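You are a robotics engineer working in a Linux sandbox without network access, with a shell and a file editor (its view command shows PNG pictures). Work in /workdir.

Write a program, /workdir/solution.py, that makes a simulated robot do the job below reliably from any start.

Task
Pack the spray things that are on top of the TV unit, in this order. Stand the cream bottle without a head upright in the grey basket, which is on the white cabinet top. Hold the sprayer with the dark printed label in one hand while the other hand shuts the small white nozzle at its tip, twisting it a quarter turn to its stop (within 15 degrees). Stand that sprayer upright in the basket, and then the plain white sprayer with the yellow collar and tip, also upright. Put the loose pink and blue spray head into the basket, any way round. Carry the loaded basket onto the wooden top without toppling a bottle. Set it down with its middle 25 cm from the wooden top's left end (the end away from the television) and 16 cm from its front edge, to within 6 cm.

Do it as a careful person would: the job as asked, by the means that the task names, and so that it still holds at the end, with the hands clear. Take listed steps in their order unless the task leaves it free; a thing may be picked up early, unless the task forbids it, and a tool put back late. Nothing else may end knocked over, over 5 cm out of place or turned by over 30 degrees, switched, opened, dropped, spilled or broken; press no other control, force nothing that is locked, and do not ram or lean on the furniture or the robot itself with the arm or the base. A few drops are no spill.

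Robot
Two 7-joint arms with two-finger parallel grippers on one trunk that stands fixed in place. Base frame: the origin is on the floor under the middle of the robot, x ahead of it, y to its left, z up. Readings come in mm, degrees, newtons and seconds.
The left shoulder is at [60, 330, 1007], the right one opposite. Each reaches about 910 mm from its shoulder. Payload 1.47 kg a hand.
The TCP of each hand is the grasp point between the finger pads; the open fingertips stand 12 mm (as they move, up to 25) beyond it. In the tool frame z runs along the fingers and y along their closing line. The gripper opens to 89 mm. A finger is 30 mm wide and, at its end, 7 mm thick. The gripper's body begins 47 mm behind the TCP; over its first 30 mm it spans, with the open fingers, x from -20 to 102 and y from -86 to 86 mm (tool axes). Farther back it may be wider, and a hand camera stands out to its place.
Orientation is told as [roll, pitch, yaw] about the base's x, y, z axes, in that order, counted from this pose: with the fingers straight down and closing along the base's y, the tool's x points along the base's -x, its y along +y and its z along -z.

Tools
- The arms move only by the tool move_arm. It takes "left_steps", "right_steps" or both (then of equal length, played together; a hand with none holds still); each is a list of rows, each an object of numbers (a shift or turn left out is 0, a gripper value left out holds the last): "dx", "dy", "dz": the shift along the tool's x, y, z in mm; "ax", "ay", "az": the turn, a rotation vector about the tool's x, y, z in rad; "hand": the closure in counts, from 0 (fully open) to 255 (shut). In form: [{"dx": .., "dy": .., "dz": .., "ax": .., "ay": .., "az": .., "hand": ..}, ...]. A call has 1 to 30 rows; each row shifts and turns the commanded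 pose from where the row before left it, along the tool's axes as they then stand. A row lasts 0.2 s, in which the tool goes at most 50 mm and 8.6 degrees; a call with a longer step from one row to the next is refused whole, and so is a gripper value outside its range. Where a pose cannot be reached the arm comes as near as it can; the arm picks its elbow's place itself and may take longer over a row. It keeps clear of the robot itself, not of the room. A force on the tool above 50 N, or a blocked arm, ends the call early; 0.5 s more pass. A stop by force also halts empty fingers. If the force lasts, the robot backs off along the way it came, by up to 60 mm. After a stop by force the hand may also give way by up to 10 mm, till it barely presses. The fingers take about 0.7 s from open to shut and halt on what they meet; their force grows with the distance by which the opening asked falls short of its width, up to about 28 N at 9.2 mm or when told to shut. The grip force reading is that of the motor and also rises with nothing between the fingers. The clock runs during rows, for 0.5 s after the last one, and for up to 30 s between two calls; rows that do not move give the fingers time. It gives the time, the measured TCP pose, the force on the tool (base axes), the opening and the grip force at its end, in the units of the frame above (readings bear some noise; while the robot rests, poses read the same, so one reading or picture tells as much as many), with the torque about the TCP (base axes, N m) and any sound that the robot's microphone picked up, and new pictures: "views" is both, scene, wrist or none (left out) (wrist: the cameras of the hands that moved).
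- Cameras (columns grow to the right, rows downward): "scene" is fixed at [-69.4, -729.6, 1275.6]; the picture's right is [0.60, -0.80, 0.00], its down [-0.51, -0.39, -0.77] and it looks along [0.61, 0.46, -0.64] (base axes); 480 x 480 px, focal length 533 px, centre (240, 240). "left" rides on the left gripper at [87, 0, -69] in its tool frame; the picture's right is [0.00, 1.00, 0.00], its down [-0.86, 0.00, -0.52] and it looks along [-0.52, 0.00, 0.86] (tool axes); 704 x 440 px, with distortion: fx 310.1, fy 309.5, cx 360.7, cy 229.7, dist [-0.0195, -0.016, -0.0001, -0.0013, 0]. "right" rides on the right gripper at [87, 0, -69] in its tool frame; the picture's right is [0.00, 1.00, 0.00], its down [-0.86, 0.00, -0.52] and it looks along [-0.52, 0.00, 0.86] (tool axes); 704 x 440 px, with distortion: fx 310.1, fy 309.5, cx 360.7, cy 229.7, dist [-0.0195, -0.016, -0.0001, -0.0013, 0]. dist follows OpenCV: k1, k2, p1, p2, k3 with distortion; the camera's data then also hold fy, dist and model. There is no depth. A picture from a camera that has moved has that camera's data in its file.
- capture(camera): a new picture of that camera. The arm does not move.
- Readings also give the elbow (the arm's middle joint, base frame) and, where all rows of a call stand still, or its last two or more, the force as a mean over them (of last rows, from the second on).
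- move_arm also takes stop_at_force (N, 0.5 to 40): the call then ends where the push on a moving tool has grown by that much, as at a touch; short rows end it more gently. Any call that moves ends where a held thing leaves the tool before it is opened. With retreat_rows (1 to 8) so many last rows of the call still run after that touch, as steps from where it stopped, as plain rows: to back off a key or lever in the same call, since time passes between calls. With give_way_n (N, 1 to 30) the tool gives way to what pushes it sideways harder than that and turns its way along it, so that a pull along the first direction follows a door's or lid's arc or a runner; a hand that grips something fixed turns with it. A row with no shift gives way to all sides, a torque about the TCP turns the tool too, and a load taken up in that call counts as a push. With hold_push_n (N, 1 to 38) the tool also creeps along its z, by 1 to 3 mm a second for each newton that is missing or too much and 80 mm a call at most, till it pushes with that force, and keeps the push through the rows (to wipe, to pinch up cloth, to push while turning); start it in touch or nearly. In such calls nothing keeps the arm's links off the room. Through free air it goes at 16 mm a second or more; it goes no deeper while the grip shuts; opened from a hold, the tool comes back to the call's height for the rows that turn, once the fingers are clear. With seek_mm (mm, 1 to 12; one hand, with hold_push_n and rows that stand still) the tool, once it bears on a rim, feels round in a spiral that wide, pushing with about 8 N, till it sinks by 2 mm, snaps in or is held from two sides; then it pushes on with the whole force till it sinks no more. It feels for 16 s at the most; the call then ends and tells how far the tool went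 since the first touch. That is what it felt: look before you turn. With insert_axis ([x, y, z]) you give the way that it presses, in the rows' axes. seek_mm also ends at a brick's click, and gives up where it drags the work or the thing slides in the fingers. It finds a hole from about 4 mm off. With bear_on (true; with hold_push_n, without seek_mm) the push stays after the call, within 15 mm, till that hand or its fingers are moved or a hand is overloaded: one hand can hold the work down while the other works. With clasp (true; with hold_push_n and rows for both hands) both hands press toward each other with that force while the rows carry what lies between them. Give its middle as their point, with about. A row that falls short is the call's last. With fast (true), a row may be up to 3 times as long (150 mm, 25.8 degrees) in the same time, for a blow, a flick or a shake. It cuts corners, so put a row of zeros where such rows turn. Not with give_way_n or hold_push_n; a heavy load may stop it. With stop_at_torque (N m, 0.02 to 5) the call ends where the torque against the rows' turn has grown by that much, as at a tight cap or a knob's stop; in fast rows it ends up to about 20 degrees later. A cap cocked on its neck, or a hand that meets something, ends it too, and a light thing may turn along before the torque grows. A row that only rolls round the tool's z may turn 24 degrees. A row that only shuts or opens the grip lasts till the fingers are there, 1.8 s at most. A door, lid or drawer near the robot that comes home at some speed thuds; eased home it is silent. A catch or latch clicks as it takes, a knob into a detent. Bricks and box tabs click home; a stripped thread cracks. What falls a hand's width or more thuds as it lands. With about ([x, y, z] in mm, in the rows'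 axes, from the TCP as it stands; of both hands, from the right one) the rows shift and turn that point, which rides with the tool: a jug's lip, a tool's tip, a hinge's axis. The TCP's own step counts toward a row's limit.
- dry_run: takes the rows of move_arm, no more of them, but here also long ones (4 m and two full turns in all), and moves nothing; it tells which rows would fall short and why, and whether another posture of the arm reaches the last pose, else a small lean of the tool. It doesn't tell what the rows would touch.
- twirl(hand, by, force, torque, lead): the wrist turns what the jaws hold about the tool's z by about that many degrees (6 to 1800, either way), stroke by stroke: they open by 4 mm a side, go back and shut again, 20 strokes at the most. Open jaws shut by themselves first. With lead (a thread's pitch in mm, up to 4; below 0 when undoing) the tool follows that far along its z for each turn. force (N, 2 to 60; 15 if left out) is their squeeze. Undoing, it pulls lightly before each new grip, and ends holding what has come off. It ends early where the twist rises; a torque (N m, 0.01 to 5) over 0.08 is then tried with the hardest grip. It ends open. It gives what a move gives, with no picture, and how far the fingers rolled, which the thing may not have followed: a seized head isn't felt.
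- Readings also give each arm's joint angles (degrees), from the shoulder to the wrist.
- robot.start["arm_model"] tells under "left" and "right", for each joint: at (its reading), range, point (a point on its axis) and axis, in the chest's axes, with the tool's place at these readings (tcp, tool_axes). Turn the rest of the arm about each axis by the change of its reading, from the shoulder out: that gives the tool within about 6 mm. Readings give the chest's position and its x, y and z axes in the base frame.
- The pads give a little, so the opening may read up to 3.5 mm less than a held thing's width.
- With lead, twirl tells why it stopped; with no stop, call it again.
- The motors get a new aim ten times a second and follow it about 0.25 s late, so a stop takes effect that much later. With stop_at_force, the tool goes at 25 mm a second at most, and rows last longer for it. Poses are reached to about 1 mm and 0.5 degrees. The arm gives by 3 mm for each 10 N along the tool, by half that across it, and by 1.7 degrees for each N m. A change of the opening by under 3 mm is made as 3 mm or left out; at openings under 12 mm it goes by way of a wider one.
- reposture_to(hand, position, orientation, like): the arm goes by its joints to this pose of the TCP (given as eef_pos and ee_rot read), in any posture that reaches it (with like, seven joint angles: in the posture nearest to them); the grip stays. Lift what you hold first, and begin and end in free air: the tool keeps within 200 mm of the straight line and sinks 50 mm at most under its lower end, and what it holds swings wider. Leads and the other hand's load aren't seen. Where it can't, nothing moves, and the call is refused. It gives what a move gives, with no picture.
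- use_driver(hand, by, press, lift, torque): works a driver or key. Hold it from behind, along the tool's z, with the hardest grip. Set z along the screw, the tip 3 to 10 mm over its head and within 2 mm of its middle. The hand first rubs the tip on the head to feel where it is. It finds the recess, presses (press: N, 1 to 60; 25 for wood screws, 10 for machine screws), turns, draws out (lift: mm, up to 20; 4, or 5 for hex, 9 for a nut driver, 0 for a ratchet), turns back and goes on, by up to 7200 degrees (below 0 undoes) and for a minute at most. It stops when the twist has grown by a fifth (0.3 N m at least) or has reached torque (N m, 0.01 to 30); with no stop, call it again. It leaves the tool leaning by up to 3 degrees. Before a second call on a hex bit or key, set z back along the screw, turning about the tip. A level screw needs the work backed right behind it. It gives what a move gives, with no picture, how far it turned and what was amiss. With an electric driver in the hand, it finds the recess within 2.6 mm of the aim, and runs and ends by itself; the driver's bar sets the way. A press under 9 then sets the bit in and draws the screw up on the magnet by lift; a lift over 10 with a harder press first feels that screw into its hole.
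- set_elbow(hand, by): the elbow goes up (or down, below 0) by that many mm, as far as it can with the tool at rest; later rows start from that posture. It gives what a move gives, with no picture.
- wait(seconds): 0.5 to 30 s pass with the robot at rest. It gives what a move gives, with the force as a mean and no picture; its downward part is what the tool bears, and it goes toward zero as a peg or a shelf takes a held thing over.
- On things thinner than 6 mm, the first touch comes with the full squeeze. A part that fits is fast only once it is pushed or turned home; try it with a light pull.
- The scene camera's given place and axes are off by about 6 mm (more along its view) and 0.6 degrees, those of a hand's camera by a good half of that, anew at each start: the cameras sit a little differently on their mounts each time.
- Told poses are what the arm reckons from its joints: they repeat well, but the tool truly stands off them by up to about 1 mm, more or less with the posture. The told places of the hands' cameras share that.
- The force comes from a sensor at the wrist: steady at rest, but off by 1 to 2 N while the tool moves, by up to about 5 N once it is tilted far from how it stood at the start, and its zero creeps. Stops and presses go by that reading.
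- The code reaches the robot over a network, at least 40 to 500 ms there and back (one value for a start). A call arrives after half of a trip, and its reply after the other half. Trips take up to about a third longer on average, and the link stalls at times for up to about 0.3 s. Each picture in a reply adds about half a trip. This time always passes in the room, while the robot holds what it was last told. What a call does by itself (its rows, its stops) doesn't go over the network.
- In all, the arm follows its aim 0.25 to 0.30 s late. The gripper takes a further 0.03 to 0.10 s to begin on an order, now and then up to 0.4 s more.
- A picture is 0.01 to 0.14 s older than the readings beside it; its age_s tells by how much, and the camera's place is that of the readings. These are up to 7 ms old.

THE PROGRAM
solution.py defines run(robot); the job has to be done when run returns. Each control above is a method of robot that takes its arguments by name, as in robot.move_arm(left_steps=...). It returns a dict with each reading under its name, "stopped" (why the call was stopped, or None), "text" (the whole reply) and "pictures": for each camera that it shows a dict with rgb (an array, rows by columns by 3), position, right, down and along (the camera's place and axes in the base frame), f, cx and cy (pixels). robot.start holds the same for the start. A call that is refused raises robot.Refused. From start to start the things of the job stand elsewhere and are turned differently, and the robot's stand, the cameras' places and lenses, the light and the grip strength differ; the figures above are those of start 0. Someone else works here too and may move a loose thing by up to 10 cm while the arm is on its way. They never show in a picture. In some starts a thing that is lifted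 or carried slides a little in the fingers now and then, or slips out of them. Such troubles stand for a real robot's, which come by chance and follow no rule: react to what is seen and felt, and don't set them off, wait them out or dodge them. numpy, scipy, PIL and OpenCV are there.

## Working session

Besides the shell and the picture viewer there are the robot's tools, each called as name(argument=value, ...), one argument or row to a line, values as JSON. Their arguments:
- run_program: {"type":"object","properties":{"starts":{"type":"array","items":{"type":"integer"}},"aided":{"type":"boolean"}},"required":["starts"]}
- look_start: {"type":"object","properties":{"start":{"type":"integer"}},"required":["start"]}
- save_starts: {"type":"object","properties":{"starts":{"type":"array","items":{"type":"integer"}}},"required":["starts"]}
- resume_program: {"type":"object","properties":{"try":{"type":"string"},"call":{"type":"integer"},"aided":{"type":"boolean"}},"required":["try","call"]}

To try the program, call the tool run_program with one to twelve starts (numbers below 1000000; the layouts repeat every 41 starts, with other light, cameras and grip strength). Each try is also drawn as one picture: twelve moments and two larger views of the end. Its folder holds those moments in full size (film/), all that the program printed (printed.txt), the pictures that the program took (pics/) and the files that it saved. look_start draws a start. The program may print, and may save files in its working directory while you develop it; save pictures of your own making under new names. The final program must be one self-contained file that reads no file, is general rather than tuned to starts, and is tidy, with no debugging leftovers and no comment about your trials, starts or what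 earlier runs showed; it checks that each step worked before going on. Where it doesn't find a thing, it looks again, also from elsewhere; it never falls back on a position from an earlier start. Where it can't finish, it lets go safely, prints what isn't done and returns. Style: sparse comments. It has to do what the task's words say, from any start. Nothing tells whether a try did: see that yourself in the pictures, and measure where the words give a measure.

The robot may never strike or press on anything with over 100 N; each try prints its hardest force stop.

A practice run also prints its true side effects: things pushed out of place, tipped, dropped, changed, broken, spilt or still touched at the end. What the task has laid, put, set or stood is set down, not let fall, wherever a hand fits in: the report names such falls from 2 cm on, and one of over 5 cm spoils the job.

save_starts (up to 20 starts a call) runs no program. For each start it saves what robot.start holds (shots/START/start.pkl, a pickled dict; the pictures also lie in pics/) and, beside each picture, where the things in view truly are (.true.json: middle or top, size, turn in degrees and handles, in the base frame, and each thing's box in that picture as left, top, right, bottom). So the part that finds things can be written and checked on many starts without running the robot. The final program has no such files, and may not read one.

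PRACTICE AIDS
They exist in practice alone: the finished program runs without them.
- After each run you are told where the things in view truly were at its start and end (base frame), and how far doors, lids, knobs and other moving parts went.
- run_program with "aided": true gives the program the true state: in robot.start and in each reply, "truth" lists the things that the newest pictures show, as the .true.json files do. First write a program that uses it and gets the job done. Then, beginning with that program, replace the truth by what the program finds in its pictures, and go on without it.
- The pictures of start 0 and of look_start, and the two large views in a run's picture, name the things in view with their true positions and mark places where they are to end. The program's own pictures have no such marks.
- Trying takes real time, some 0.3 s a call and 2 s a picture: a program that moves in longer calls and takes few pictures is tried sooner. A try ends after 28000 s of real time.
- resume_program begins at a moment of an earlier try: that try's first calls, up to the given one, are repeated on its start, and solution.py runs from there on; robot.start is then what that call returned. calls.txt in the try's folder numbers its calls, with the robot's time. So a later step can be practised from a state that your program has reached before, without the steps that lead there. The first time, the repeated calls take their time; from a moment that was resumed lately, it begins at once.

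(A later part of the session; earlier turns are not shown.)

```bash
cd /workdir && cat dev/p1_base.py dev/p2_kin.py dev/p3_shapes.py
```

```text
import copy
import functools
import itertools
from dataclasses import dataclass

import cv2
import numpy as np
from scipy import ndimage
from scipy.sparse.csgraph import dijkstra
from scipy.spatial import ConvexHull
from scipy.spatial.distance import cdist
from scipy.spatial.transform import Rotation

UP = np.array([0.0, 0.0, 1.0])
DOWNWARD = np.diag([-1.0, 1.0, -1.0])


class Mishap(Exception):
    """A step went wrong; it may be tried again after a new look."""


# ---------------------------------------------------------------- geometry

def unit(v):
    v = np.asarray(v, float)
    return v / np.maximum(np.linalg.norm(v, axis=-1, keepdims=True), 1e-9)


def norm(v):
    return np.linalg.norm(v, axis=-1)


def turn(axis, degrees):
    vector = unit(axis) * np.radians(np.asarray(degrees, float))[..., None]
    return Rotation.from_rotvec(vector.reshape(-1, 3)).as_matrix().reshape(vector.shape + (3,))


def yawed(degrees):
    return turn(UP, degrees)


def angle_between(a, b):
    return np.degrees(np.arccos(np.clip(np.sum(unit(a) * unit(b), -1), -1, 1)))


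def bearing(v):
    return np.degrees(np.arctan2(v[..., 1], v[..., 0]))


def wrap(degrees, period=360):
    return (degrees + period / 2) % period - period / 2


def ramp(values, low, high):
    return np.clip((values - low) / (high - low), 0, 1)


def grid(*ranges):
    return np.stack(np.meshgrid(*ranges, indexing="ij"), -1).reshape(-1, len(ranges)).astype(float)


def lines(*chains, step=4.0):
    """Points along polylines, and beside each the point a millimetre further on."""
    points, ahead = [], []
    for chain in chains:
        for a, b in itertools.pairwise(np.asarray(chain, float)):
            count = max(1, round(norm(b - a) / step))
            points.append(a + (np.arange(count)[:, None] + 0.5) / count * (b - a))
            ahead.append(points[-1] + unit(b - a))
    return np.concatenate(points), np.concatenate(ahead)


def peaks(rows, scores, apart, count):
    """The best rows that differ from each other by more than apart in some column."""
    found, scores = [], scores.copy()
    while len(found) < count and np.isfinite(scores).any():
        found.append(rows[np.argmax(scores)])
        scores[(np.abs(rows - found[-1]) <= apart).all(1)] = -np.inf
    return np.array(found)


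def cheapest(costs, count):
    order = np.argsort(costs)[:count]
    return order[np.isfinite(costs[order])]


def aim(heading, tilt, roll):
    """Tool axes: fingers tilted from straight down toward a heading; at roll 180 the camera is on top."""
    return yawed(heading) @ turn([0, -1, 0], tilt) @ yawed(roll) @ DOWNWARD


@dataclass
class Pose:
    p: np.ndarray
    R: np.ndarray

    def __post_init__(self):
        self.p, self.R = np.asarray(self.p, float), np.asarray(self.R, float)
        batch = np.broadcast_shapes(self.p.shape[:-1], self.R.shape[:-2])
        self.p, self.R = np.broadcast_to(self.p, batch + (3,)), np.broadcast_to(self.R, batch + (3, 3))

    def __matmul__(self, other):
        return Pose(self.p + (self.R @ other.p[..., None])[..., 0], self.R @ other.R)

    def __getitem__(self, index):
        return Pose(self.p[index], self.R[index])

    def __len__(self):
        return len(self.p)

    @property
    def inverse(self):
        back = np.swapaxes(self.R, -1, -2)
        return Pose(-(back @ self.p[..., None])[..., 0], back)

    @property
    def tilt(self):
        return angle_between(self.R[..., 2], UP)

    def apply(self, points):
        return points @ np.swapaxes(self.R, -1, -2) + self.p[..., None, :]

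    def at(self, point):
        return self.p + self.R @ np.asarray(point, float)

    def local(self, points):
        return (points - self.p) @ self.R

    def shifted(self, by):
        return Pose(self.p + by, self.R)

    def backed(self, distance):
        return Pose(self.p - np.asarray(distance)[..., None] * self.R[..., 2], self.R)

    def toward(self, other, share):
        twist = Rotation.from_matrix(self.R.T @ other.R).as_rotvec()
        share = np.asarray(share, float)[..., None]
        return Pose(self.p + share * (other.p - self.p), self.R @ Rotation.from_rotvec(share * twist).as_matrix())

    def gap(self, other):
        return norm(self.p - other.p), np.degrees(Rotation.from_matrix(self.inverse.R @ other.R).magnitude())


def stack(poses):
    return Pose(np.array([pose.p for pose in poses]), np.array([pose.R for pose in poses]))


def level(rows, height):
    """Upright poses from rows of x, y and yaw."""
    rows = np.asarray(rows, float)
    return Pose(rows * [1, 1, 0] + np.multiply.outer(height, UP), yawed(rows[..., 2]))


# ---------------------------------------------------------------- kinematics

def spin(R):
    """Rotation vectors of turns by less than half a circle."""
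    skew = (R - np.swapaxes(R, -1, -2))[..., [2, 0, 1], [1, 2, 0]]
    return unit(skew) * np.arctan2(norm(skew), np.trace(R, axis1=-2, axis2=-1) - 1)[..., None]


class Kinematics:
    def __init__(self, model, chest):
        self.zero = np.array(model["at"])
        self.low, self.high = np.array(model["range"]).T
        self.points = chest.apply(np.array(model["point"]))
        self.axes = unit(model["axis"]) @ chest.R.T
        self.tool = chest @ Pose(model["tcp"], Rotation.from_matrix(np.array(model["tool_axes"]).T).as_matrix())
        self.cross = np.cross(np.eye(3), self.axes[:, None])
        self.shoulder = self.points[0]
        self.sense = np.sign(self.axes[0, 2])

    def forward(self, q):
        """The tool's poses and the joints' points and axes for rows of joint angles."""
        angle = np.radians(q - self.zero)[..., None, None]
        turns = np.eye(3) + np.sin(angle) * self.cross + (1 - np.cos(angle)) * (self.cross @ self.cross)
        R, shift = np.eye(3)[None], np.zeros((len(q), 3))
        points, axes = np.empty((len(q), 7, 3)), np.empty((len(q), 7, 3))
        for i in range(7):
            points[:, i], axes[:, i] = R @ self.points[i] + shift, R @ self.axes[i]
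            R = R @ turns[:, i]
            shift = points[:, i] - R @ self.points[i]
        return Pose(R @ self.tool.p + shift, R @ self.tool.R), points, axes

    def solve(self, goal, q, rest=None, rounds=32):
        """Joint angles for the goals, from the seeds q; the free elbow is drawn toward rest."""
        q = np.array(q, float)
        pull = np.array([0.0, 0.0, 1.0, 0.0, 0.6, 0.0, 0.0])
        for k in range(rounds):
            tool, points, axes = self.forward(q)
            error = np.c_[(goal.p - tool.p) / 300, spin(goal.R @ tool.inverse.R)]
            J = np.concatenate([np.cross(axes, tool.p[:, None] - points) / 300, axes], 2)
            drift = np.zeros_like(q)
            if rest is not None and k < rounds - 8:
                cramp = np.maximum(self.low + 25 - q, 0) - np.maximum(q - self.high + 25, 0)
                drift = np.radians(0.25 * pull * (rest - q) + 0.5 * cramp)
            residue = error - np.einsum("nij,ni->nj", J, drift)
            step = drift + (J @ np.linalg.solve(np.swapaxes(J, 1, 2) @ J + 4e-4 * np.eye(6), residue[..., None]))[..., 0]
            step *= np.minimum(1, 0.35 / (np.abs(step).max(1, keepdims=True) + 1e-9))
            if rest is None and np.abs(error).max() < 5e-4:
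                break
            q = np.clip(q + np.degrees(step), self.low + 4, self.high - 4)
        return q, np.abs(error).max(1) < 2e-3

    def seeds(self, goal):
        """Elbow-up postures near each goal: with a straight wrist, and with the wrist bent either way."""
        upper, fore = 298.0, 351.0
        reach = goal.backed(247).p - self.shoulder
        out, drop = norm(reach[:, :2]) - 60, -reach[:, 2]
        span = np.clip(np.hypot(out, drop), 200, upper + fore - 5)
        q = np.zeros((len(reach), 7))
        q[:, 0] = self.sense * bearing(reach)
        q[:, 1] = 80 + np.degrees(np.arctan2(drop, out) - np.arccos((upper**2 + span**2 - fore**2) / (2 * upper * span)))
        q[:, 3] = 203 - np.degrees(np.arccos((upper**2 + fore**2 - span**2) / (2 * upper * fore)))
        tool, _, axes = self.forward(q)
        bend = np.cross(axes[:, 5], tool.R[..., 2])
        ahead, down, aside = (np.sum(goal.R[..., 2] * v, 1) for v in (tool.R[..., 2], bend, np.cross(axes[:, 4], bend)))
        q = np.array([q, q, q])
        q[0, :, 5] = np.degrees(np.arctan2(down, ahead))
        for seed, sign in zip(q[1:], (1, -1)):
            seed[:, 4], seed[:, 5] = np.degrees([np.arctan2(sign * aside, sign * down),
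                                                 sign * np.arctan2(np.hypot(down, aside), ahead)])
        for seed in q:
            tool, _, axes = self.forward(seed)
            seed[:, 6] = np.degrees(np.arctan2(np.sum(np.cross(tool.R[..., 0], goal.R[..., 0]) * axes[:, 6], 1),
                                               np.sum(tool.R[..., 0] * goal.R[..., 0], 1)))
        return np.clip(q.reshape(-1, 7), self.low + 10, self.high - 10)

    def strain(self, q):
        """Grows toward the joints' ends, the stretched arm and twisted postures."""
        cramp = np.maximum(30 - np.minimum(q - self.low, self.high - q), 0) / [16, 16, 16, 24, 16, 16, 16]
        stretch = np.maximum(75 - q[:, 3], 0) / 22
        return (cramp**2).sum(1) + stretch**2 + (q[:, 2] / 80) ** 2 + (q[:, 4] / 110) ** 2 + np.where(q[:, 3] < 36, np.inf, 0)

    def postures(self, goal):
        """The easiest posture for each goal, and its strain (infinite out of reach)."""
        each = np.arange(len(goal))
        q, reached = self.solve(goal[np.tile(each, 3)], self.seeds(goal), rest=np.zeros(7))
        strain = np.where(reached, self.strain(q), np.inf)
        best = strain.reshape(3, -1).argmin(0) * len(each) + each
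        return q[best], strain[best]


# ---------------------------------------------------------------- shapes (mm)

WOOD_TOP, CABINET_TOP, BASKET_FLOOR = 442.0, 420.0, 3.0
WALL, CABINET_FRONT, CABINET_LEFT, CABINET_RIGHT = 315.0, -60.0, 589.0, -591.0
RIM, RIM_HEIGHT, HANDLE_HEIGHT, RIM_CORNER, FLARE = np.array([166.0, 124.0]), 89.0, 107.0, 45.0, 0.24
NOZZLE, NOZZLE_AXIS = np.array([48.5, 0, 203.0]), unit([0.929, 0, 0.37])
MOUNT = Pose([86.7, 0, -69.7], np.array([[0, 1, 0], [-0.856, 0, -0.517], [-0.517, 0, 0.856]]).T)
BODY, COLLAR, NOZZLE_HOLE = 40 * UP, 149 * UP, NOZZLE + 7 * NOZZLE_AXIS
TUBE = np.array([[-10, 0, 45], [-10, 0, 0], [-12, 0, -30], [-16, 0, -60], [-22, 0, -94.0]])
HEAD_WEIGHT = np.array([0, 0, 68.0])


def rod(start, direction, profile, sides=28):
    """Corners of a round part; the profile lists (distance along it, radius)."""
    direction = unit(direction)
    across = unit(np.cross(direction, [0, 1, 0]))
    spokes = turn(direction, np.arange(sides) * 360 / sides) @ across
    return np.concatenate([np.asarray(start, float) + s * direction + r * spokes for s, r in profile])


def slab(outline, half):
    return np.array([[x, y, z] for x, z in outline for y in (-half, half)], float)


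def thinned(points, cell):
    points = np.random.default_rng(0).permutation(points)
    return points[np.unique(np.round(points / cell), axis=0, return_index=True)[1]]


class Shape:
    """A rigid thing as named convex parts, with its distance field, points of its skin and points inside."""
    CELL = 2.5

    def __init__(self, parts):
        self.names, self.parts = zip(*parts)
        self.corners = np.concatenate(self.parts)
        self.origin = self.corners.min(0) - 12 * self.CELL
        cells = np.ceil((self.corners.max(0) - self.origin) / self.CELL).astype(int) + 13
        centres = self.origin + self.CELL * np.moveaxis(np.indices(cells), 0, -1)
        owner = np.full(cells, "", "U8")
        for name, part in parts:
            near = ((centres > part.min(0) - 1) & (centres < part.max(0) + 1)).all(-1)
            planes = np.unique(ConvexHull(part).equations.round(3), axis=0)
            points = centres[near]
            inside = np.all([points @ plane[:3] + plane[3] < 0.5 for plane in planes], 0)
            owner[near] = np.where(inside, name, owner[near])
        depth = ndimage.distance_transform_edt(owner != "")
        self.field = (self.CELL * (ndimage.distance_transform_edt(owner == "") - depth)).astype(np.float32)
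        self.field -= np.sign(self.field) * self.CELL / 4
        self.skin = thinned(centres[depth == 1], 13)
        self.cores = {name: thinned(centres[(owner == name) & (depth > 1)], 11) for name in self.names}

    def distance(self, points):
        cell = (points - self.origin) / self.CELL
        inner = np.clip(cell, 0, np.array(self.field.shape) - 1)
        return self.field[tuple(np.moveaxis(np.rint(inner).astype(int), -1, 0))] + 0.8 * self.CELL * norm(cell - inner)

    def outline(self, pose, view, step=4.0):
        """Points of the shape that lie on its parts' outlines in a view, each with a point just ahead."""
        hulls, chains = [], []
        for part in self.parts:
            pixels = view.project(pose.apply(part)).astype(np.float32)
            order = cv2.convexHull(pixels, returnPoints=False)[:, 0]
            hulls.append(pixels[order])
            chains.append(part[np.r_[order, order[0]]])
        depths = [norm(pose.at(part.mean(0)) - view.pose.p) for part in self.parts]
        points, ahead, owners = [], [], []
        for i, chain in enumerate(chains):
            p, a = lines(chain, step=step)
            pixels, keep = view.project(pose.apply(p)), np.ones(len(p), bool)
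            for j, hull in enumerate(hulls):
                if j != i and (depths[j] < depths[i] or self.names[j] == self.names[i]):
                    side, offset = unit(np.roll(hull, -1, 0) - hull), pixels[:, None] - hull
                    keep &= (side[:, 0] * offset[..., 1] - side[:, 1] * offset[..., 0]).min(1) < -0.5
            points.append(p[keep])
            ahead.append(a[keep])
            owners += [self.names[i]] * keep.sum()
        return np.concatenate(points), np.concatenate(ahead), np.array(owners)


BOTTLE_PARTS = [("bottle", rod([0, 0, 0], UP, [(0, 42), (3, 45), (66, 45.5), (72, 43), (80, 36), (97, 20)], 40)),
                ("bottle", rod([0, 0, 0], UP, [(97, 19.8), (139, 15.5)], 20))]
BOTTLE = Shape(BOTTLE_PARTS + [("bottle", rod([0, 0, 0], UP, [(139, 11.8), (155, 11.8)], 16))])
SPRAYER_PARTS = BOTTLE_PARTS + [
    ("yellow", rod([0, 0, 0], UP, [(139, 16.5), (157, 16.5), (159, 14.5)], 20)),
    ("head", rod([0, 0, 0], UP, [(159, 10), (170, 10)], 12)),
    ("head", slab([(-11.5, 170), (-11.5, 183), (0, 191), (14, 180), (11, 170)], 9.5)),
    ("head", slab([(0, 191), (40.5, 208), (45, 196), (14, 180)], 9.5)),
    ("head", slab([(3, 193), (-8, 193), (-19, 189), (-18, 187), (0, 190)], 7.5)),
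    ("head", slab([(-19, 189), (-29, 181), (-38, 171), (-36.5, 170), (-18, 187)], 7.5))]
TIP = rod(NOZZLE, NOZZLE_AXIS, [(-6, 7.2), (3.5, 7.2), (6.5, 4.5)], 12)
SPRAYER, YELLOW_TIPPED = (Shape(SPRAYER_PARTS + [(colour, TIP)]) for colour in ("white", "yellow"))
SPRAYER_TOP = Shape(SPRAYER_PARTS[len(BOTTLE_PARTS):] + [("white", TIP)])
HEAD = Shape([
    ("blue", slab([(-28, 74), (-20, 91), (0, 94), (10, 94), (10, 68), (-20, 67)], 11)),
    ("blue", slab([(10, 94), (20, 94), (38, 90), (38, 74), (10, 73)], 10)),
    ("blue", slab([(-22, 89), (-37, 73), (-26, 73)], 8)),
    ("blue", rod([-10, 0, 0], UP, [(57, 10), (68, 10)], 10)),
    ("pink", rod([-10, 0, 0], UP, [(38, 16.5), (55, 16.5), (57, 14)], 14)),
    ("pink", rod([0, 0, 64], [1, 0, 0], [(0, 4), (16, 4)], 6)),
    ("pink", slab([(17, 74), (25, 74), (25, 58), (14, 58)], 5.5)),
    ("pink", slab([(25, 58), (39, 22), (35, 21), (21, 42), (14, 58)], 5.5)),
    ("pink", rod([38, 0, 82], [1, 0, 0], [(0, 7.5), (8, 7.5), (11, 5)], 8))] + [
    ("tube", rod(a, b - a, [(0, 2.2), (norm(b - a), 2.2)], 6)) for a, b in itertools.pairwise(TUBE)])


def basket_loop(height=RIM_HEIGHT, inset=0.0, step=6.0):
    """Points round the basket's wall at a height, and their level outward normals."""
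    radius = RIM_CORNER - FLARE * (RIM_HEIGHT - height) - inset
    angles = np.radians(np.add.outer(np.arange(4) * 90, np.linspace(0, 90, 8)))
    centres = np.array([[1, 1], [-1, 1], [-1, -1], [1, -1]])[:, None] * (RIM - RIM_CORNER)
    loop = (centres + radius * np.stack([np.cos(angles), np.sin(angles)], -1)).reshape(-1, 2)
    loop = np.c_[loop, np.full(len(loop), height)]
    points, ahead = lines(np.r_[loop, loop[:1]], step=step)
    return points, np.cross(ahead - points, UP)


def rim_height(points):
    handle = (np.abs(points[..., 0]) > 120) * np.cos(np.minimum(np.abs(points[..., 1]) / 68, 1) * np.pi / 2) ** 2
    return RIM_HEIGHT + (HANDLE_HEIGHT - RIM_HEIGHT) * handle


def past_rim(points):
    """Level distance of points outside the rim's outline (below 0 inside), in the basket's frame."""
    corner = np.abs(points[..., :2]) - (RIM - RIM_CORNER)
    return norm(np.maximum(corner, 0)) + np.minimum(corner.max(-1), 0) - RIM_CORNER


class Basket:
    rim, outward = basket_loop(step=15)
    rim[:, 2] = rim_height(rim)
    skin = corners = np.r_[rim, basket_loop(0, 4, step=25)[0]]

    @staticmethod
    def distance(points):
        beyond, height = past_rim(points), np.clip(points[..., 2], 0, rim_height(points) - 3)
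        across = beyond + 4 + FLARE * np.maximum(RIM_HEIGHT - height, 0)
        return np.hypot(0.97 * across, points[..., 2] - height) - 3

    @staticmethod
    def outline(_pose, _view, step):
        rim = basket_loop(step=step)[0]
        rim[:, 2] = rim_height(rim)
        return rim, rim + unit(np.roll(rim, -1, 0) - np.roll(rim, 1, 0)), np.full(len(rim), "rim")


CREAM, LABELLED, PLAIN = "the cream bottle", "the labelled sprayer", "the plain sprayer"
SPRAY_HEAD, BASKET = "the pink and blue spray head", "the basket"
BOTTLES = (CREAM, LABELLED, PLAIN)
SHAPES = {BASKET: Basket, CREAM: BOTTLE, LABELLED: SPRAYER, PLAIN: YELLOW_TIPPED, SPRAY_HEAD: HEAD}
```

```bash
cd /workdir && cat dev/p4_view.py dev/p5_find.py dev/p6_scene.py
```

```text
# ---------------------------------------------------------------- pictures

def blur(image, sigma):
    return cv2.GaussianBlur(image, (0, 0), sigma)


def above_median(image):
    return image - np.median(image[::4, ::4])


def slopes(image):
    return cv2.Sobel(image, cv2.CV_32F, 1, 0, scale=1 / 8), cv2.Sobel(image, cv2.CV_32F, 0, 1, scale=1 / 8)


def sample(image, pixels):
    flat = np.clip(pixels.reshape(-1, 2), -9, 2000).astype(np.float32)
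    rows = np.resize(flat, (len(flat) // 1000 + 1, 1000, 2))
    values = cv2.remap(image, rows, None, cv2.INTER_LINEAR).reshape((-1,) + image.shape[2:])
    return values[:len(flat)].reshape(pixels.shape[:-1] + image.shape[2:])


class View:
    """A hand camera's picture with its place, and the maps that the fits read."""

    def __init__(self, picture, shift=(0, 0, 0), hidden=()):
        R = Rotation.from_matrix(np.array([picture[k] for k in ("right", "down", "along")]).T).as_matrix()
        self.pose = Pose(np.array(picture["position"]) + R @ np.array(shift, float), R)
        self.focal = np.array([picture["f"], picture.get("fy", picture["f"])])
        self.centre = np.array([picture["cx"], picture["cy"]])
        self.dist = np.array(picture.get("dist", np.zeros(5)), float)
        self.rgb = np.asarray(picture["rgb"])
        self.size = np.array(self.rgb.shape[1::-1])
        self.seen = np.zeros(self.rgb.shape[:2], np.uint8)
        self.seen[3:-3, 3:-3] = 1
        for part in hidden:
            if (self.pose.local(part)[:, 2] > 15).all():
                cv2.fillConvexPoly(self.seen, cv2.convexHull(self.project(part).astype(np.int32)), 0)
        self.blockers = np.zeros((0, 4))

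    def project(self, points):
        return self.pixels(self.pose.local(points))

    def pixels(self, local):
        depth = np.maximum(local[..., 2], 1.0)
        x, y = local[..., 0] / depth, local[..., 1] / depth
        k1, k2, p1, p2, k3 = self.dist
        r = np.minimum(x * x + y * y, 2.6)
        scale = 1 + r * (k1 + r * (k2 + r * k3))
        return np.stack([x * scale + 2 * p1 * x * y + p2 * (r + 2 * x * x),
                         y * scale + p1 * (r + 2 * y * y) + 2 * p2 * x * y], -1) * self.focal + self.centre

    def rays(self, pixels):
        matrix = np.array([[self.focal[0], 0, self.centre[0]], [0, self.focal[1], self.centre[1]], [0, 0, 1]])
        flat = cv2.undistortPoints(np.asarray(pixels, float).reshape(-1, 1, 2), matrix, self.dist)[:, 0]
        return unit(np.c_[flat, np.ones(len(flat))]) @ self.pose.R.T

    def shows(self, points):
        """Whether points lie in the picture, and behind neither the fingers nor the other arm."""
        way, centres = unit(points - self.pose.p), self.blockers[:, :3] - self.pose.p
        depth = way @ centres.T
        blocked = (norm(centres) ** 2 - depth ** 2 < self.blockers[:, 3] ** 2) & (depth > 0) \
            & (depth < norm(points - self.pose.p)[..., None])
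        return (self.read("visible", self.project(points)) > 0.9) & ~blocked.any(-1)

    @functools.lru_cache(maxsize=48)
    def map(self, name, sigma):
        """A blurred map by its name; "x slope" is the direction in which map x rises, longer at clear edges."""
        if sigma:
            return blur(self.map(name, 0), sigma)
        image = getattr(self, "_" + name.split()[0])().astype(np.float32)
        if name.endswith("slope"):
            image = np.dstack(slopes(image))
            image /= norm(image)[..., None] + (0.15 if name == "light slope" else 0.04)
        return image * (self.seen if image.ndim == 2 else self.seen[..., None])

    def read(self, name, pixels, sigma=0):
        return sample(self.map(name, sigma), pixels)

    def edges(self, points, ahead, sigma, hue="rim"):
        """How well edges follow the short lines from points to ahead; with a hue, more where it rises on their right."""
        pixels = self.project(points)
        x, y = np.moveaxis(unit(self.project(ahead) - pixels), -1, 0)
        edge = self.read("edge", pixels, sigma)
        along = edge[..., 0] * (y * y - x * x) - edge[..., 1] * 2 * x * y
        if hue == "rim":
            return along
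        slope = self.read(hue + " slope", pixels, sigma)
        return 0.4 * along + 0.8 * (slope[..., 1] * x - slope[..., 0] * y)

    def _colours(self):
        return cv2.split(cv2.log(blur(self.rgb.astype(np.float32), 0.8) + 12))

    def _visible(self):
        return self.seen

    def _light(self):
        return above_median(sum(self._colours()) / 3)

    def _warm(self):
        red, _, blue = self._colours()
        return red - blue

    def _texture(self):
        dx, dy = slopes(self._light())
        xx, xy, yy = blur(dx * dx, 3), blur(dx * dy, 3), blur(dy * dy, 3)
        weaker = np.sqrt(np.maximum((xx + yy) / 2 - np.hypot((xx - yy) / 2, xy), 0))
        return ramp(above_median(weaker), 0.002, 0.025)

    def _edge(self):
        red, green, blue = self._colours()
        changes = slopes((red + green + blue) / 3), slopes(0.6 * blur(green - blue, 0.8))
        a, b = sum(dx * dx - dy * dy for dx, dy in changes), sum(2 * dx * dy for dx, dy in changes)
        strength = np.sqrt(np.hypot(a, b) + 1e-9)
        return np.dstack([a, b]) / (strength * (strength + 0.04))[..., None]

    def _pale(self):
        return above_median(self._colours()[2])

    def _red(self):
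        return above_median(self._colours()[0])

    def _yellow(self):
        red, green, blue = self._colours()
        return ramp(green - blue - 2 * np.maximum(red - green, 0), 0.3, 1.0)

    def _pink(self):
        red, green, blue = self._colours()
        return ramp(np.minimum(red - green, blue - green + 0.1), 0.06, 0.26) * ramp(red, 3.7, 4.1)

    def _blue(self):
        red, green, blue = self._colours()
        return ramp(blue - red, 0.33, 0.65) * ramp(green - red, 0.05, 0.2)


def search(score, start, spread, rounds=8, count=160, seed=0):
    """Cross-entropy search for the numbers that score best; score takes rows of them."""
    rng = np.random.default_rng(seed)
    best = mean = np.array(start, float)
    cover = np.diag(np.array(spread, float) ** 2)
    for _ in range(rounds):
        tries = np.r_[[best, mean], rng.multivariate_normal(mean, cover, count)]
        scores = score(tries)
        elite = tries[np.argsort(-scores)[:count // 7]]
        cover = 0.75 * (elite - mean).T @ (elite - mean) / len(elite) + 0.15 * cover
        best, mean = elite[0], elite.mean(0)
    return best, scores.max()


# ---------------------------------------------------------------- finding things

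def mount_error(views):
    """How far a hand's camera sits off its told place, from the open fingers' outline."""
    points, ahead = lines([(16.2, 50.9, 0), (16.2, 50.9, 9.3), (16.2, 46.5, 9.3)], [(13.3, 44, 9.9), (-11.2, 44, 9.9)],
                          [(-13.2, 44, 7.9), (-13.2, 44, -22)], step=1.0)
    mirror = np.array([1, -1, 1])
    points, ahead = MOUNT.local(np.r_[points, ahead * mirror]), MOUNT.local(np.r_[ahead, points * mirror])

    def score(shifts, sigma):
        total = 0
        for view in views:
            pixels = view.pixels(points - shifts[:, None])
            way, rise = unit(view.pixels(ahead - shifts[:, None]) - pixels), view.read("light slope", pixels, sigma)
            total += (rise[..., 1] * way[..., 0] - rise[..., 0] * way[..., 1]).mean(1) / len(views)
        return total

    shift, _ = search(lambda shifts: score(shifts, 3), np.zeros(3), [3] * 3)
    shift, quality = search(lambda shifts: score(shifts, 0), shift, [0.7] * 3)
    return shift if quality > 0.3 else np.zeros(3)


def in_batches(score, rows, size=2000):
    return np.concatenate([score(rows[i:i + size]) for i in range(0, len(rows), size)])


def find_room(views):
    """The room's frame: on the floor under the wooden top's front left corner."""
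    wood = lines([(0, CABINET_RIGHT, WOOD_TOP), (0, 0, WOOD_TOP)], step=15), \
        lines([(0, 0, WOOD_TOP), (WALL, 0, WOOD_TOP)], step=8)
    cabinet = [(0, CABINET_RIGHT), (CABINET_FRONT, CABINET_RIGHT), (CABINET_FRONT, CABINET_LEFT), (WALL, CABINET_LEFT)]
    edges = wood + (lines([(x, y, CABINET_TOP) for x, y in cabinet], step=25),
                    lines([(WALL, 0, WOOD_TOP), (WALL, -550, WOOD_TOP)], step=30))

    def score(rows, sigma):
        poses, total = level(rows, 0), 0
        for view in views:
            for points, ahead in edges:
                total += view.edges(poses.apply(points), poses.apply(ahead), sigma).mean(1)
            for points, ahead in wood:
                out = np.cross(UP, ahead - points) * (5 + 3 * sigma)
                inner, outer = (view.project(poses.apply(points + side * out)) for side in (-1, 1))
                step = view.read("warm", inner, 1.5) - view.read("warm", outer, 1.5)
                total += (np.clip(step / 0.3, -1, 1) * view.read("visible", inner) * view.read("visible", outer)).mean(1)
        return total / len(views)

    rows = grid(np.arange(250, 700, 8.0), np.arange(-350, 250, 8.0), [-4, 0, 4])
    starts = peaks(rows, in_batches(lambda part: score(part, 3), rows), [25, 25, 10], 3)
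    fits = [search(lambda part: score(part, 2), row, [5, 5, 1.5], count=80) for row in starts]
    row, quality = search(lambda part: score(part, 0), max(fits, key=lambda fit: fit[1])[0], [2, 2, 0.3], count=80)
    return level(row, 0), quality


# ---------------------------------------------------------------- clearance

FAR = 3000
FURNITURE = {
    "wall": ((WALL, -FAR, 0), (FAR, FAR, FAR)),
    "cabinet": ((CABINET_FRONT, -FAR, 0), (WALL, CABINET_LEFT, CABINET_TOP - 3)),
    "wood": ((0, -FAR, 0), (WALL, 0, WOOD_TOP - 3)),
    "switches": ((WALL - 24, 38, 580), (FAR, 187, 674)),
    "television": ((170, -FAR, 0), (FAR, -570, 915)),
    "television foot": ((55, -FAR, 0), (FAR, -645, 500)),
    "cloth": ((175, 360, 0), (FAR, 520, 440)),
}
UNSEEN = ((0, -600, 0), (FAR, 500, 650))
ROBOT = [((-FAR, -FAR, 660), (175, FAR, 745)), ((-FAR, 240, 660), (145, 420, 1080)), ((-FAR, -420, 660), (145, -240, 1080))]
ABOVE_THINGS = WOOD_TOP + 230
SLACK = 16


def box_distance(points, low, high):
    beyond = np.maximum(np.array(low) - points, points - np.array(high))
    return norm(np.maximum(beyond, 0)) + np.minimum(beyond.max(-1), 0)


def fingertip(opening):
    return 25 - 13 * (opening / 89) ** 2


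def hand_spheres(opening, closing_to=None):
    """Spheres round a hand in its tool frame, as rows of x, y, z and radius."""
    half, tip = opening / 2, fingertip(opening if closing_to is None else closing_to)
    knuckle = [np.interp(opening, [0, 37, 89], place) for place in ([41, 58, 76], [-40, -50, -70])]
    side = [(x, half + 6.5, tip - back, 6.5) for x in (-9, 0, 9) for back in (6, 18, 30)]
    side += [(x, y, z, 11) for x in (-7, 7) for y, z in ((half + 15, tip - 45), knuckle)]
    side += [(0, 30, -78, 23), (0, 27, -105, 27), (0, 14, -140, 38)]
    middle = [(0, 0, -78, 23), (0, 0, -185, 46), (0, 0, -235, 50), (-45, 0, -150, 27),
              (86, 0, -73, 24), (62, 0, -95, 15), (40, 0, -115, 15)]
    return np.r_[side, np.array(side) * [1, -1, 1, 1], middle]


def padded(points, radius):
    return np.c_[points, np.full(len(points), radius)]


def placed(poses, spheres):
    centres = poses.apply(spheres[:, :3])
    return np.concatenate([centres, np.broadcast_to(spheres[:, 3:], centres.shape[:-1] + (1,))], -1)


def crowding(gap, least=2.5, ample=22):
    return np.where(gap < least, np.inf, (np.maximum(ample - gap, 0) / 11) ** 2)


def centre(name, pose):
    return pose.at(HEAD_WEIGHT if name == SPRAY_HEAD else BODY)


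def shift(name, before, after):
    """How far a thing has moved; for the basket, its farthest corner."""
    if name == BASKET:
        return norm(before.apply(Basket.rim) - after.apply(Basket.rim)).max()
    return norm(centre(name, before) - centre(name, after))


class Scene:
    """Where the room and the loose things are believed to be."""

    def __init__(self):
        self.room = None
        self.poses, self.sightings = {}, {}
        self.unsure = set(SHAPES)
        self.furniture = dict(FURNITURE)

    def distance(self, points, skip=()):
        local = self.room.local(points)
        fields = [box_distance(local, *box) for name, box in self.furniture.items() if name not in skip]
        fields += [box_distance(points, *box) for box in ROBOT]
        fields += [SHAPES[name].distance(pose.local(points)) for name, pose in self.poses.items() if name not in skip]
        return np.min(fields, 0)

    def gap(self, spheres, skip=()):
        return (self.distance(spheres[..., :3], skip) - spheres[..., 3]).min(-1)

    def hides(self, eye, points, skip=()):
        """Whether something stands between an eye and each point."""
        way = unit(eye - points)[..., None, :] * np.arange(12, 260, 7.0)[:, None]
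        return self.distance(points[..., None, :] + way, (*skip, "unseen", "switches")).min(-1) < 1

    def spots(self, step):
        """Points all over the two tops."""
        return self.room.apply(grid(np.arange(CABINET_FRONT, WALL, step), np.arange(CABINET_RIGHT, CABINET_LEFT, step), [0]))

    def over_basket(self, points, inset=15):
        if BASKET not in self.poses:
            return np.zeros(np.shape(points)[:-1], bool)
        return past_rim(self.poses[BASKET].local(points)) < -inset

    def surface(self, points):
        """The height of the furniture under points."""
        local = self.room.local(points)
        return np.where((local[..., 0] > 0) & (local[..., 1] < 0), WOOD_TOP, CABINET_TOP)

    def ground(self, points):
        floor = self.poses[BASKET].p[2] + BASKET_FLOOR if BASKET in self.poses else 0
        return np.where(self.over_basket(points), floor, self.surface(points))

    def packed(self, name):
        pose = self.poses[name]
        if name == SPRAY_HEAD:
            middle = pose.at([0, 0, 0])
            return self.over_basket(middle, 5) and self.over_basket(pose.at(HEAD_WEIGHT)) \
                and pose.at(HEAD_WEIGHT)[2] < self.ground(middle) + RIM_HEIGHT
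        return self.over_basket(pose.p, 45) and pose.tilt < 12

    def put(self, name, pose, sightings=()):
        if name == BASKET and name in self.poses and shift(name, self.poses[name], pose) > SLACK:
            for rider in self.contents():
                self.poses[rider], self.sightings[rider] = pose @ self.poses[BASKET].inverse @ self.poses[rider], ()
        self.poses[name], self.sightings[name] = pose, sightings
        self.unsure.discard(name)

    def contents(self):
        return [name for name, pose in self.poses.items() if name != BASKET and self.over_basket(centre(name, pose))]
```

```bash
cd /workdir && cat dev/p7_arm.py
```

```text
# ---------------------------------------------------------------- arms

OPEN = 88.9
SIGHT = MOUNT.R @ unit([0, -0.12, 1])


@dataclass
class Load:
    name: str
    hold: Pose
    way: np.ndarray
    width: float
    spheres: np.ndarray


class Arm:
    def __init__(self, robot, readings, scene, side):
        self.robot, self.readings, self.scene, self.side = robot, readings, scene, side
        chest = Pose(readings["chest position"], np.array(readings["chest axes"]).T)
        self.kinematics = Kinematics(readings["arm_model"][side], chest)
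        self.other = self.load = None
        self.mount_shift, self.finger_views = np.zeros(3), []
        self.refused = np.zeros((0, 7))

    def read(self, name):
        return np.array(self.readings[f"{self.side}_{name}"], float)

    @property
    def pose(self):
        return Pose(self.read("eef_pos"), Rotation.from_euler("xyz", self.read("ee_rot"), True).as_matrix() @ DOWNWARD)

    @property
    def opening(self):
        return float(self.read("opening"))

    def call(self, control, **arguments):
        try:
            reply = getattr(self.robot, control)(**arguments)
        except self.robot.Refused as refusal:
            if "like" in arguments:
                self.refused = np.r_[self.refused, [arguments["like"]]]
            raise Mishap(f"the {self.side} arm was refused a move: {refusal}") from None
        self.readings.update(reply)
        return reply

    def links(self, q):
        """The tool's poses, and spheres round the forearm and wrist."""
        tool, points, axes = self.kinematics.forward(np.atleast_2d(q))
        wrist, forearm = points[:, 4:5], self.kinematics.sense * axes[:, 4:5]
        centres = np.concatenate([wrist - forearm * np.array([90, 170, 250, 330.0])[:, None], points[:, 3:4],
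                                  wrist + axes[:, 5:6] * np.array([-40, 40.0])[:, None]], 1)
        return tool, np.concatenate([centres, np.full(centres.shape[:2] + (1,), 64.0)], -1)

    def body(self, q):
        tool, links = self.links(q)
        spheres = hand_spheres(self.opening)
        if self.load:
            spheres = np.r_[spheres, placed(self.load.hold, self.load.spheres)]
        return tool, np.concatenate([placed(tool, spheres), links], 1)

    def gap(self, q):
        tool, body = self.body(q)
        other = self.other.body(self.other.read("joint angles"))[1][0]
        apart = (cdist(body[..., :3].reshape(-1, 3), other[:, :3]) - other[:, 3]).min(1).reshape(body.shape[:2])
        return tool, np.minimum(self.scene.gap(body), (apart - body[..., 3]).min(1))

    def assess(self, stops, spheres, costs=0.0, skip=(), limit=120):
        """For each row of tool poses in stops, the cost of passing through them and the posture at the first."""
        costs = costs + np.zeros(len(stops[0]))
        for stop in stops:
            wrist = stop.backed(247).p
            costs[(norm(wrist - self.kinematics.shoulder) > 725) | (wrist[:, 0] < 200) | (stop.tilt < 100)] = np.inf
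        chosen, gap = cheapest(costs, 8000), np.inf
        for stop in sorted(stops, key=lambda each: each.p[:, 2].mean()):
            gap = np.minimum(gap, self.scene.gap(placed(stop[chosen], spheres), skip))
            chosen, gap = chosen[gap > 0], gap[gap > 0]
        reach = np.max([norm(stop[chosen].backed(247).p - self.kinematics.shoulder) for stop in stops], 0)
        costs[chosen] += crowding(gap)
        chosen = chosen[cheapest(costs[chosen] + 4 * ramp(reach, 630, 725) ** 2, limit)]
        total, postures = np.full(len(costs), np.inf), np.zeros((len(costs), 7))
        if len(chosen):
            q, strain = self.kinematics.postures(stops[0][chosen])
            postures[chosen], shunned = q, 10 * self.was_refused(q)
            for stop in stops:
                q, reached = self.kinematics.solve(stop[chosen], q, rounds=14)
                cramped = self.kinematics.strain(q) + crowding(self.scene.gap(self.links(q)[1]))
                strain = np.maximum(strain, np.where(reached, cramped, np.inf))
            total[chosen] = costs[chosen] + strain + shunned
        return total, postures

    def was_refused(self, postures):
        return (cdist(postures, self.refused, "chebyshev") < 20).any(1)

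    def effort(self, postures):
        return np.abs(postures - self.read("joint angles")).max(-1) / 120

    def leg_is_clear(self, start, end):
        shares = np.linspace(0, 1, 6 + int(np.abs(end - start).max() / 2.5))
        tool, gap = self.gap(start + shares[:, None] * (end - start))
        gone = np.r_[0, np.cumsum(norm(np.diff(tool.p, axis=0)))]
        needed = np.minimum(20, np.minimum(gap[0] + 0.1 * gone, gap[-1] + 0.1 * (gone[-1] - gone)) - 3)
        astray = norm(tool.p - (tool.p[0] + shares[:, None] * (tool.p[-1] - tool.p[0]))).max()
        tipped = angle_between(tool.R @ tool.R[0, 2], UP)
        return (gap >= needed).all() and astray < 160 and tool.p[:, 2].min() > tool.p[[0, -1], 2].min() - 40 \
            and (not self.load or tipped.max() < tipped[-1] + 25)

    def route(self, end):
        """Postures that lead to the given one with every leg clear of the room and the other arm."""
        start = self.read("joint angles")
        if self.leg_is_clear(start, end):
            return [end]
        ends = self.links([start, end])[0]
        share, rise, back, inward = grid([0, 0.25, 0.5, 0.75, 1], [10, 80, 170], [0, 90], [0, 90]).T[..., None]
        seeds = start + share * (end - start)
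        axes = self.links(seeds)[0].R
        places = ends.p[0] + share * (ends.p[1] - ends.p[0]) + rise * UP - back * axes[..., 2]
        places += inward * unit((self.kinematics.shoulder - places) * [1, 1, 0])
        vias, reached = self.kinematics.solve(Pose(places, axes), seeds, rest=np.zeros(7))
        usable = reached & (self.gap(vias)[1] > 20) & (self.kinematics.strain(vias) < 5) & ~self.was_refused(vias)
        nodes = np.r_[[start, end], vias[usable]]
        lengths = cdist(nodes, nodes) + 100
        while True:
            before = dijkstra(lengths, indices=1, return_predecessors=True)[1]
            if before[0] < 0:
                raise Mishap(f"the {self.side} arm has no clear way")
            path = [0]
            while path[-1] != 1:
                path.append(before[path[-1]])
            blocked = next((leg for leg in itertools.pairwise(path) if not self.leg_is_clear(*nodes[list(leg)])), None)
            if blocked is None:
                return nodes[path[1:]]
            lengths[blocked] = lengths[blocked[::-1]] = 0

    def travel(self, goal, posture):
        if norm(self.links(posture)[0].p[0] - goal.p) > 5:
            raise Mishap(f"the {self.side} arm has no posture for its goal")
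        distance, angle = self.pose.gap(goal)
        if distance < 35 and angle < 12 and self.effort(posture) < 0.17:
            return self.glide(goal)
        for _ in range(3):
            route = self.route(posture)
            for q, tool in zip(route, [*self.links(route)[0][:-1], goal]):
                angles = Rotation.from_matrix(tool.R @ DOWNWARD).as_euler("xyz", True)
                stopped = self.call("reposture_to", hand=self.side, position=tool.p.tolist(),
                                    orientation=angles.tolist(), like=q.tolist())["stopped"]
                self.check_grip()
                if stopped:
                    raise Mishap(f"the {self.side} arm was stopped: {stopped}")
                if self.effort(q) > 0.13:
                    break
            if self.is_at(goal):
                return None
        raise Mishap(f"the {self.side} arm did not arrive")

    def is_at(self, goal):
        distance, angle = self.pose.gap(goal)
        return distance < 6 and angle < 3

    def rows(self, waypoints, step):
        rows = []
        for start, end in itertools.pairwise([self.pose, *waypoints]):
            distance, angle = start.gap(end)
            count = max(1, int(np.ceil(max(distance / step, angle / 8))))
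            for a, b in itertools.pairwise(start.toward(end, np.arange(count + 1) / count)):
                change = a.inverse @ b
                rows.append(dict(zip(("dx", "dy", "dz", "ax", "ay", "az"), [*change.p.tolist(), *spin(change.R).tolist()])))
        return rows

    def glide(self, *waypoints, step=35, **stops):
        """Moves the tool along straight lines; tells whether a touch ended the move."""
        rows = self.rows(waypoints, step)
        for first in range(0, len(rows), 30):
            stopped = self.call("move_arm", **{f"{self.side}_steps": rows[first:first + 30]}, **stops)["stopped"]
            self.check_grip()
            if stopped and stops:
                return True
            if stopped:
                raise Mishap(f"the {self.side} arm was stopped: {stopped}")
        if not self.is_at(waypoints[-1]):
            raise Mishap(f"the {self.side} arm fell short")
        return False

    def grip(self, opening):
        if opening == 0 or abs(self.opening - opening) > 3:
            self.call("move_arm", **{f"{self.side}_steps": [{"hand": round(255 * (1 - opening / OPEN))}]})

    @property
    def held(self):
        return self.pose @ self.load.hold

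    def take(self, name, way):
        pose = self.scene.poses[name] if name == BASKET else self.scene.poses.pop(name)
        self.load = Load(name, self.pose.inverse @ pose, way, self.opening, padded(SHAPES[name].skin[::2], 2))

    def unload(self):
        name, pose = self.load.name, self.held
        if name != SPRAY_HEAD and pose.tilt < 20:
            ground = self.scene.surface(pose.p) if name == BASKET else self.scene.ground(pose.p)
            pose = level([*pose.p[:2], bearing(pose.R[:, 0])], ground)
        self.scene.put(name, pose)
        self.scene.unsure.add(name)
        self.load = None

    def check_grip(self):
        if self.load and self.opening < min(0.45 * self.load.width, 8):
            name = self.load.name
            self.unload()
            raise Mishap(f"{name} slipped out of the {self.side} hand")

    def view(self, picture):
        plain = View(picture)
        if self.opening > OPEN - 0.5 and len(self.finger_views) < 3:
            self.finger_views.append(plain)
            self.mount_shift = mount_error(self.finger_views)
        told = plain.pose @ MOUNT.inverse
        half, tip = self.opening / 2, fingertip(self.opening)
        finger = np.array([(x, y, z) for x in (-18, 19) for y, z in (
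            (half - 2, tip + 2), (half + 11, tip + 2), (half + 22, -25), (half + 45, -50), (half - 8, -50))])
        view = View(picture, self.mount_shift, [told.apply(finger), told.apply(finger * [1, -1, 1])])
        links = self.other.links(self.other.read("joint angles"))[1][0]
        view.blockers = np.r_[placed(self.other.pose, hand_spheres(self.other.opening)), links]
        return view

    def look(self):
        return self.view(self.call("capture", camera=self.side)["pictures"][self.side])

    def viewpoint(self, target, distance, earlier, skip, slant):
        """The cost, pose and posture for a look at a point, from another side than the earlier views."""
        heading = bearing(target - self.kinematics.shoulder)
        rows = grid(heading + np.arange(-75, 76, 25), [0, 15, 30, 45, 60], [0, 90, 180, 270], [0, 30, 70, 130])
        axes = aim(*rows.T[:3])
        sight = axes @ SIGHT
        eyes = target - (distance + rows[:, 3:]) * sight
        costs = ((angle_between(sight, -UP) - slant) / 24) ** 2 + norm(eyes - self.pose.at(MOUNT.p)) / 600
        costs += rows[:, 3] / 100
        around = target + grid([-30, 0, 30], [-30, 0, 30], [8])
        costs += 5 * self.scene.hides(eyes[:, None], around, skip).mean(1)
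        for view in earlier:
            costs += 4 * (1 - ramp(angle_between(sight, target - view.pose.p), 10, 35))
        tools = Pose(eyes - axes @ MOUNT.p, axes)
        costs, postures = self.assess([tools], hand_spheres(OPEN) + [0, 0, 0, 15], costs, limit=40)
        best = np.argmin(costs + self.effort(postures))
        return costs[best] + self.effort(postures[best]), tools[best], postures[best]

    def rise(self):
        """Takes a hand that is down among the things straight up."""
        lacking = ABOVE_THINGS - self.pose.backed(-25).p[2]
        if lacking > 15:
            self.glide(self.pose.shifted(lacking * UP))

    def park(self):
        """Takes the hand out of the way, high on its own side; a load keeps its tilt."""
        side = np.sign(self.kinematics.shoulder[1])
        if self.pose.p[2] > 850 and side * self.pose.backed(247).p[1] > 370 and side * self.pose.p[1] > 330:
            return
        self.rise()
        axes = self.pose.R if self.load else aim(0, 10, 180)
        yaw, ahead = grid(np.arange(-90, 91, 15), [0, 50]).T
        axes = yawed(yaw) @ axes
        homes = Pose(np.c_[350 + ahead, 0 * yaw + 410 * side, 0 * yaw] + 247 * axes[..., 2], axes)
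        homes = homes.shifted((860 - homes.p[:, 2:]) * UP)
        costs, postures = self.assess([homes], hand_spheres(OPEN), (np.abs(homes.p[:, 1] - 415 * side) + ahead) / 40)
        best = np.argmin(costs + self.effort(postures))
        self.travel(homes[best], postures[best])
```

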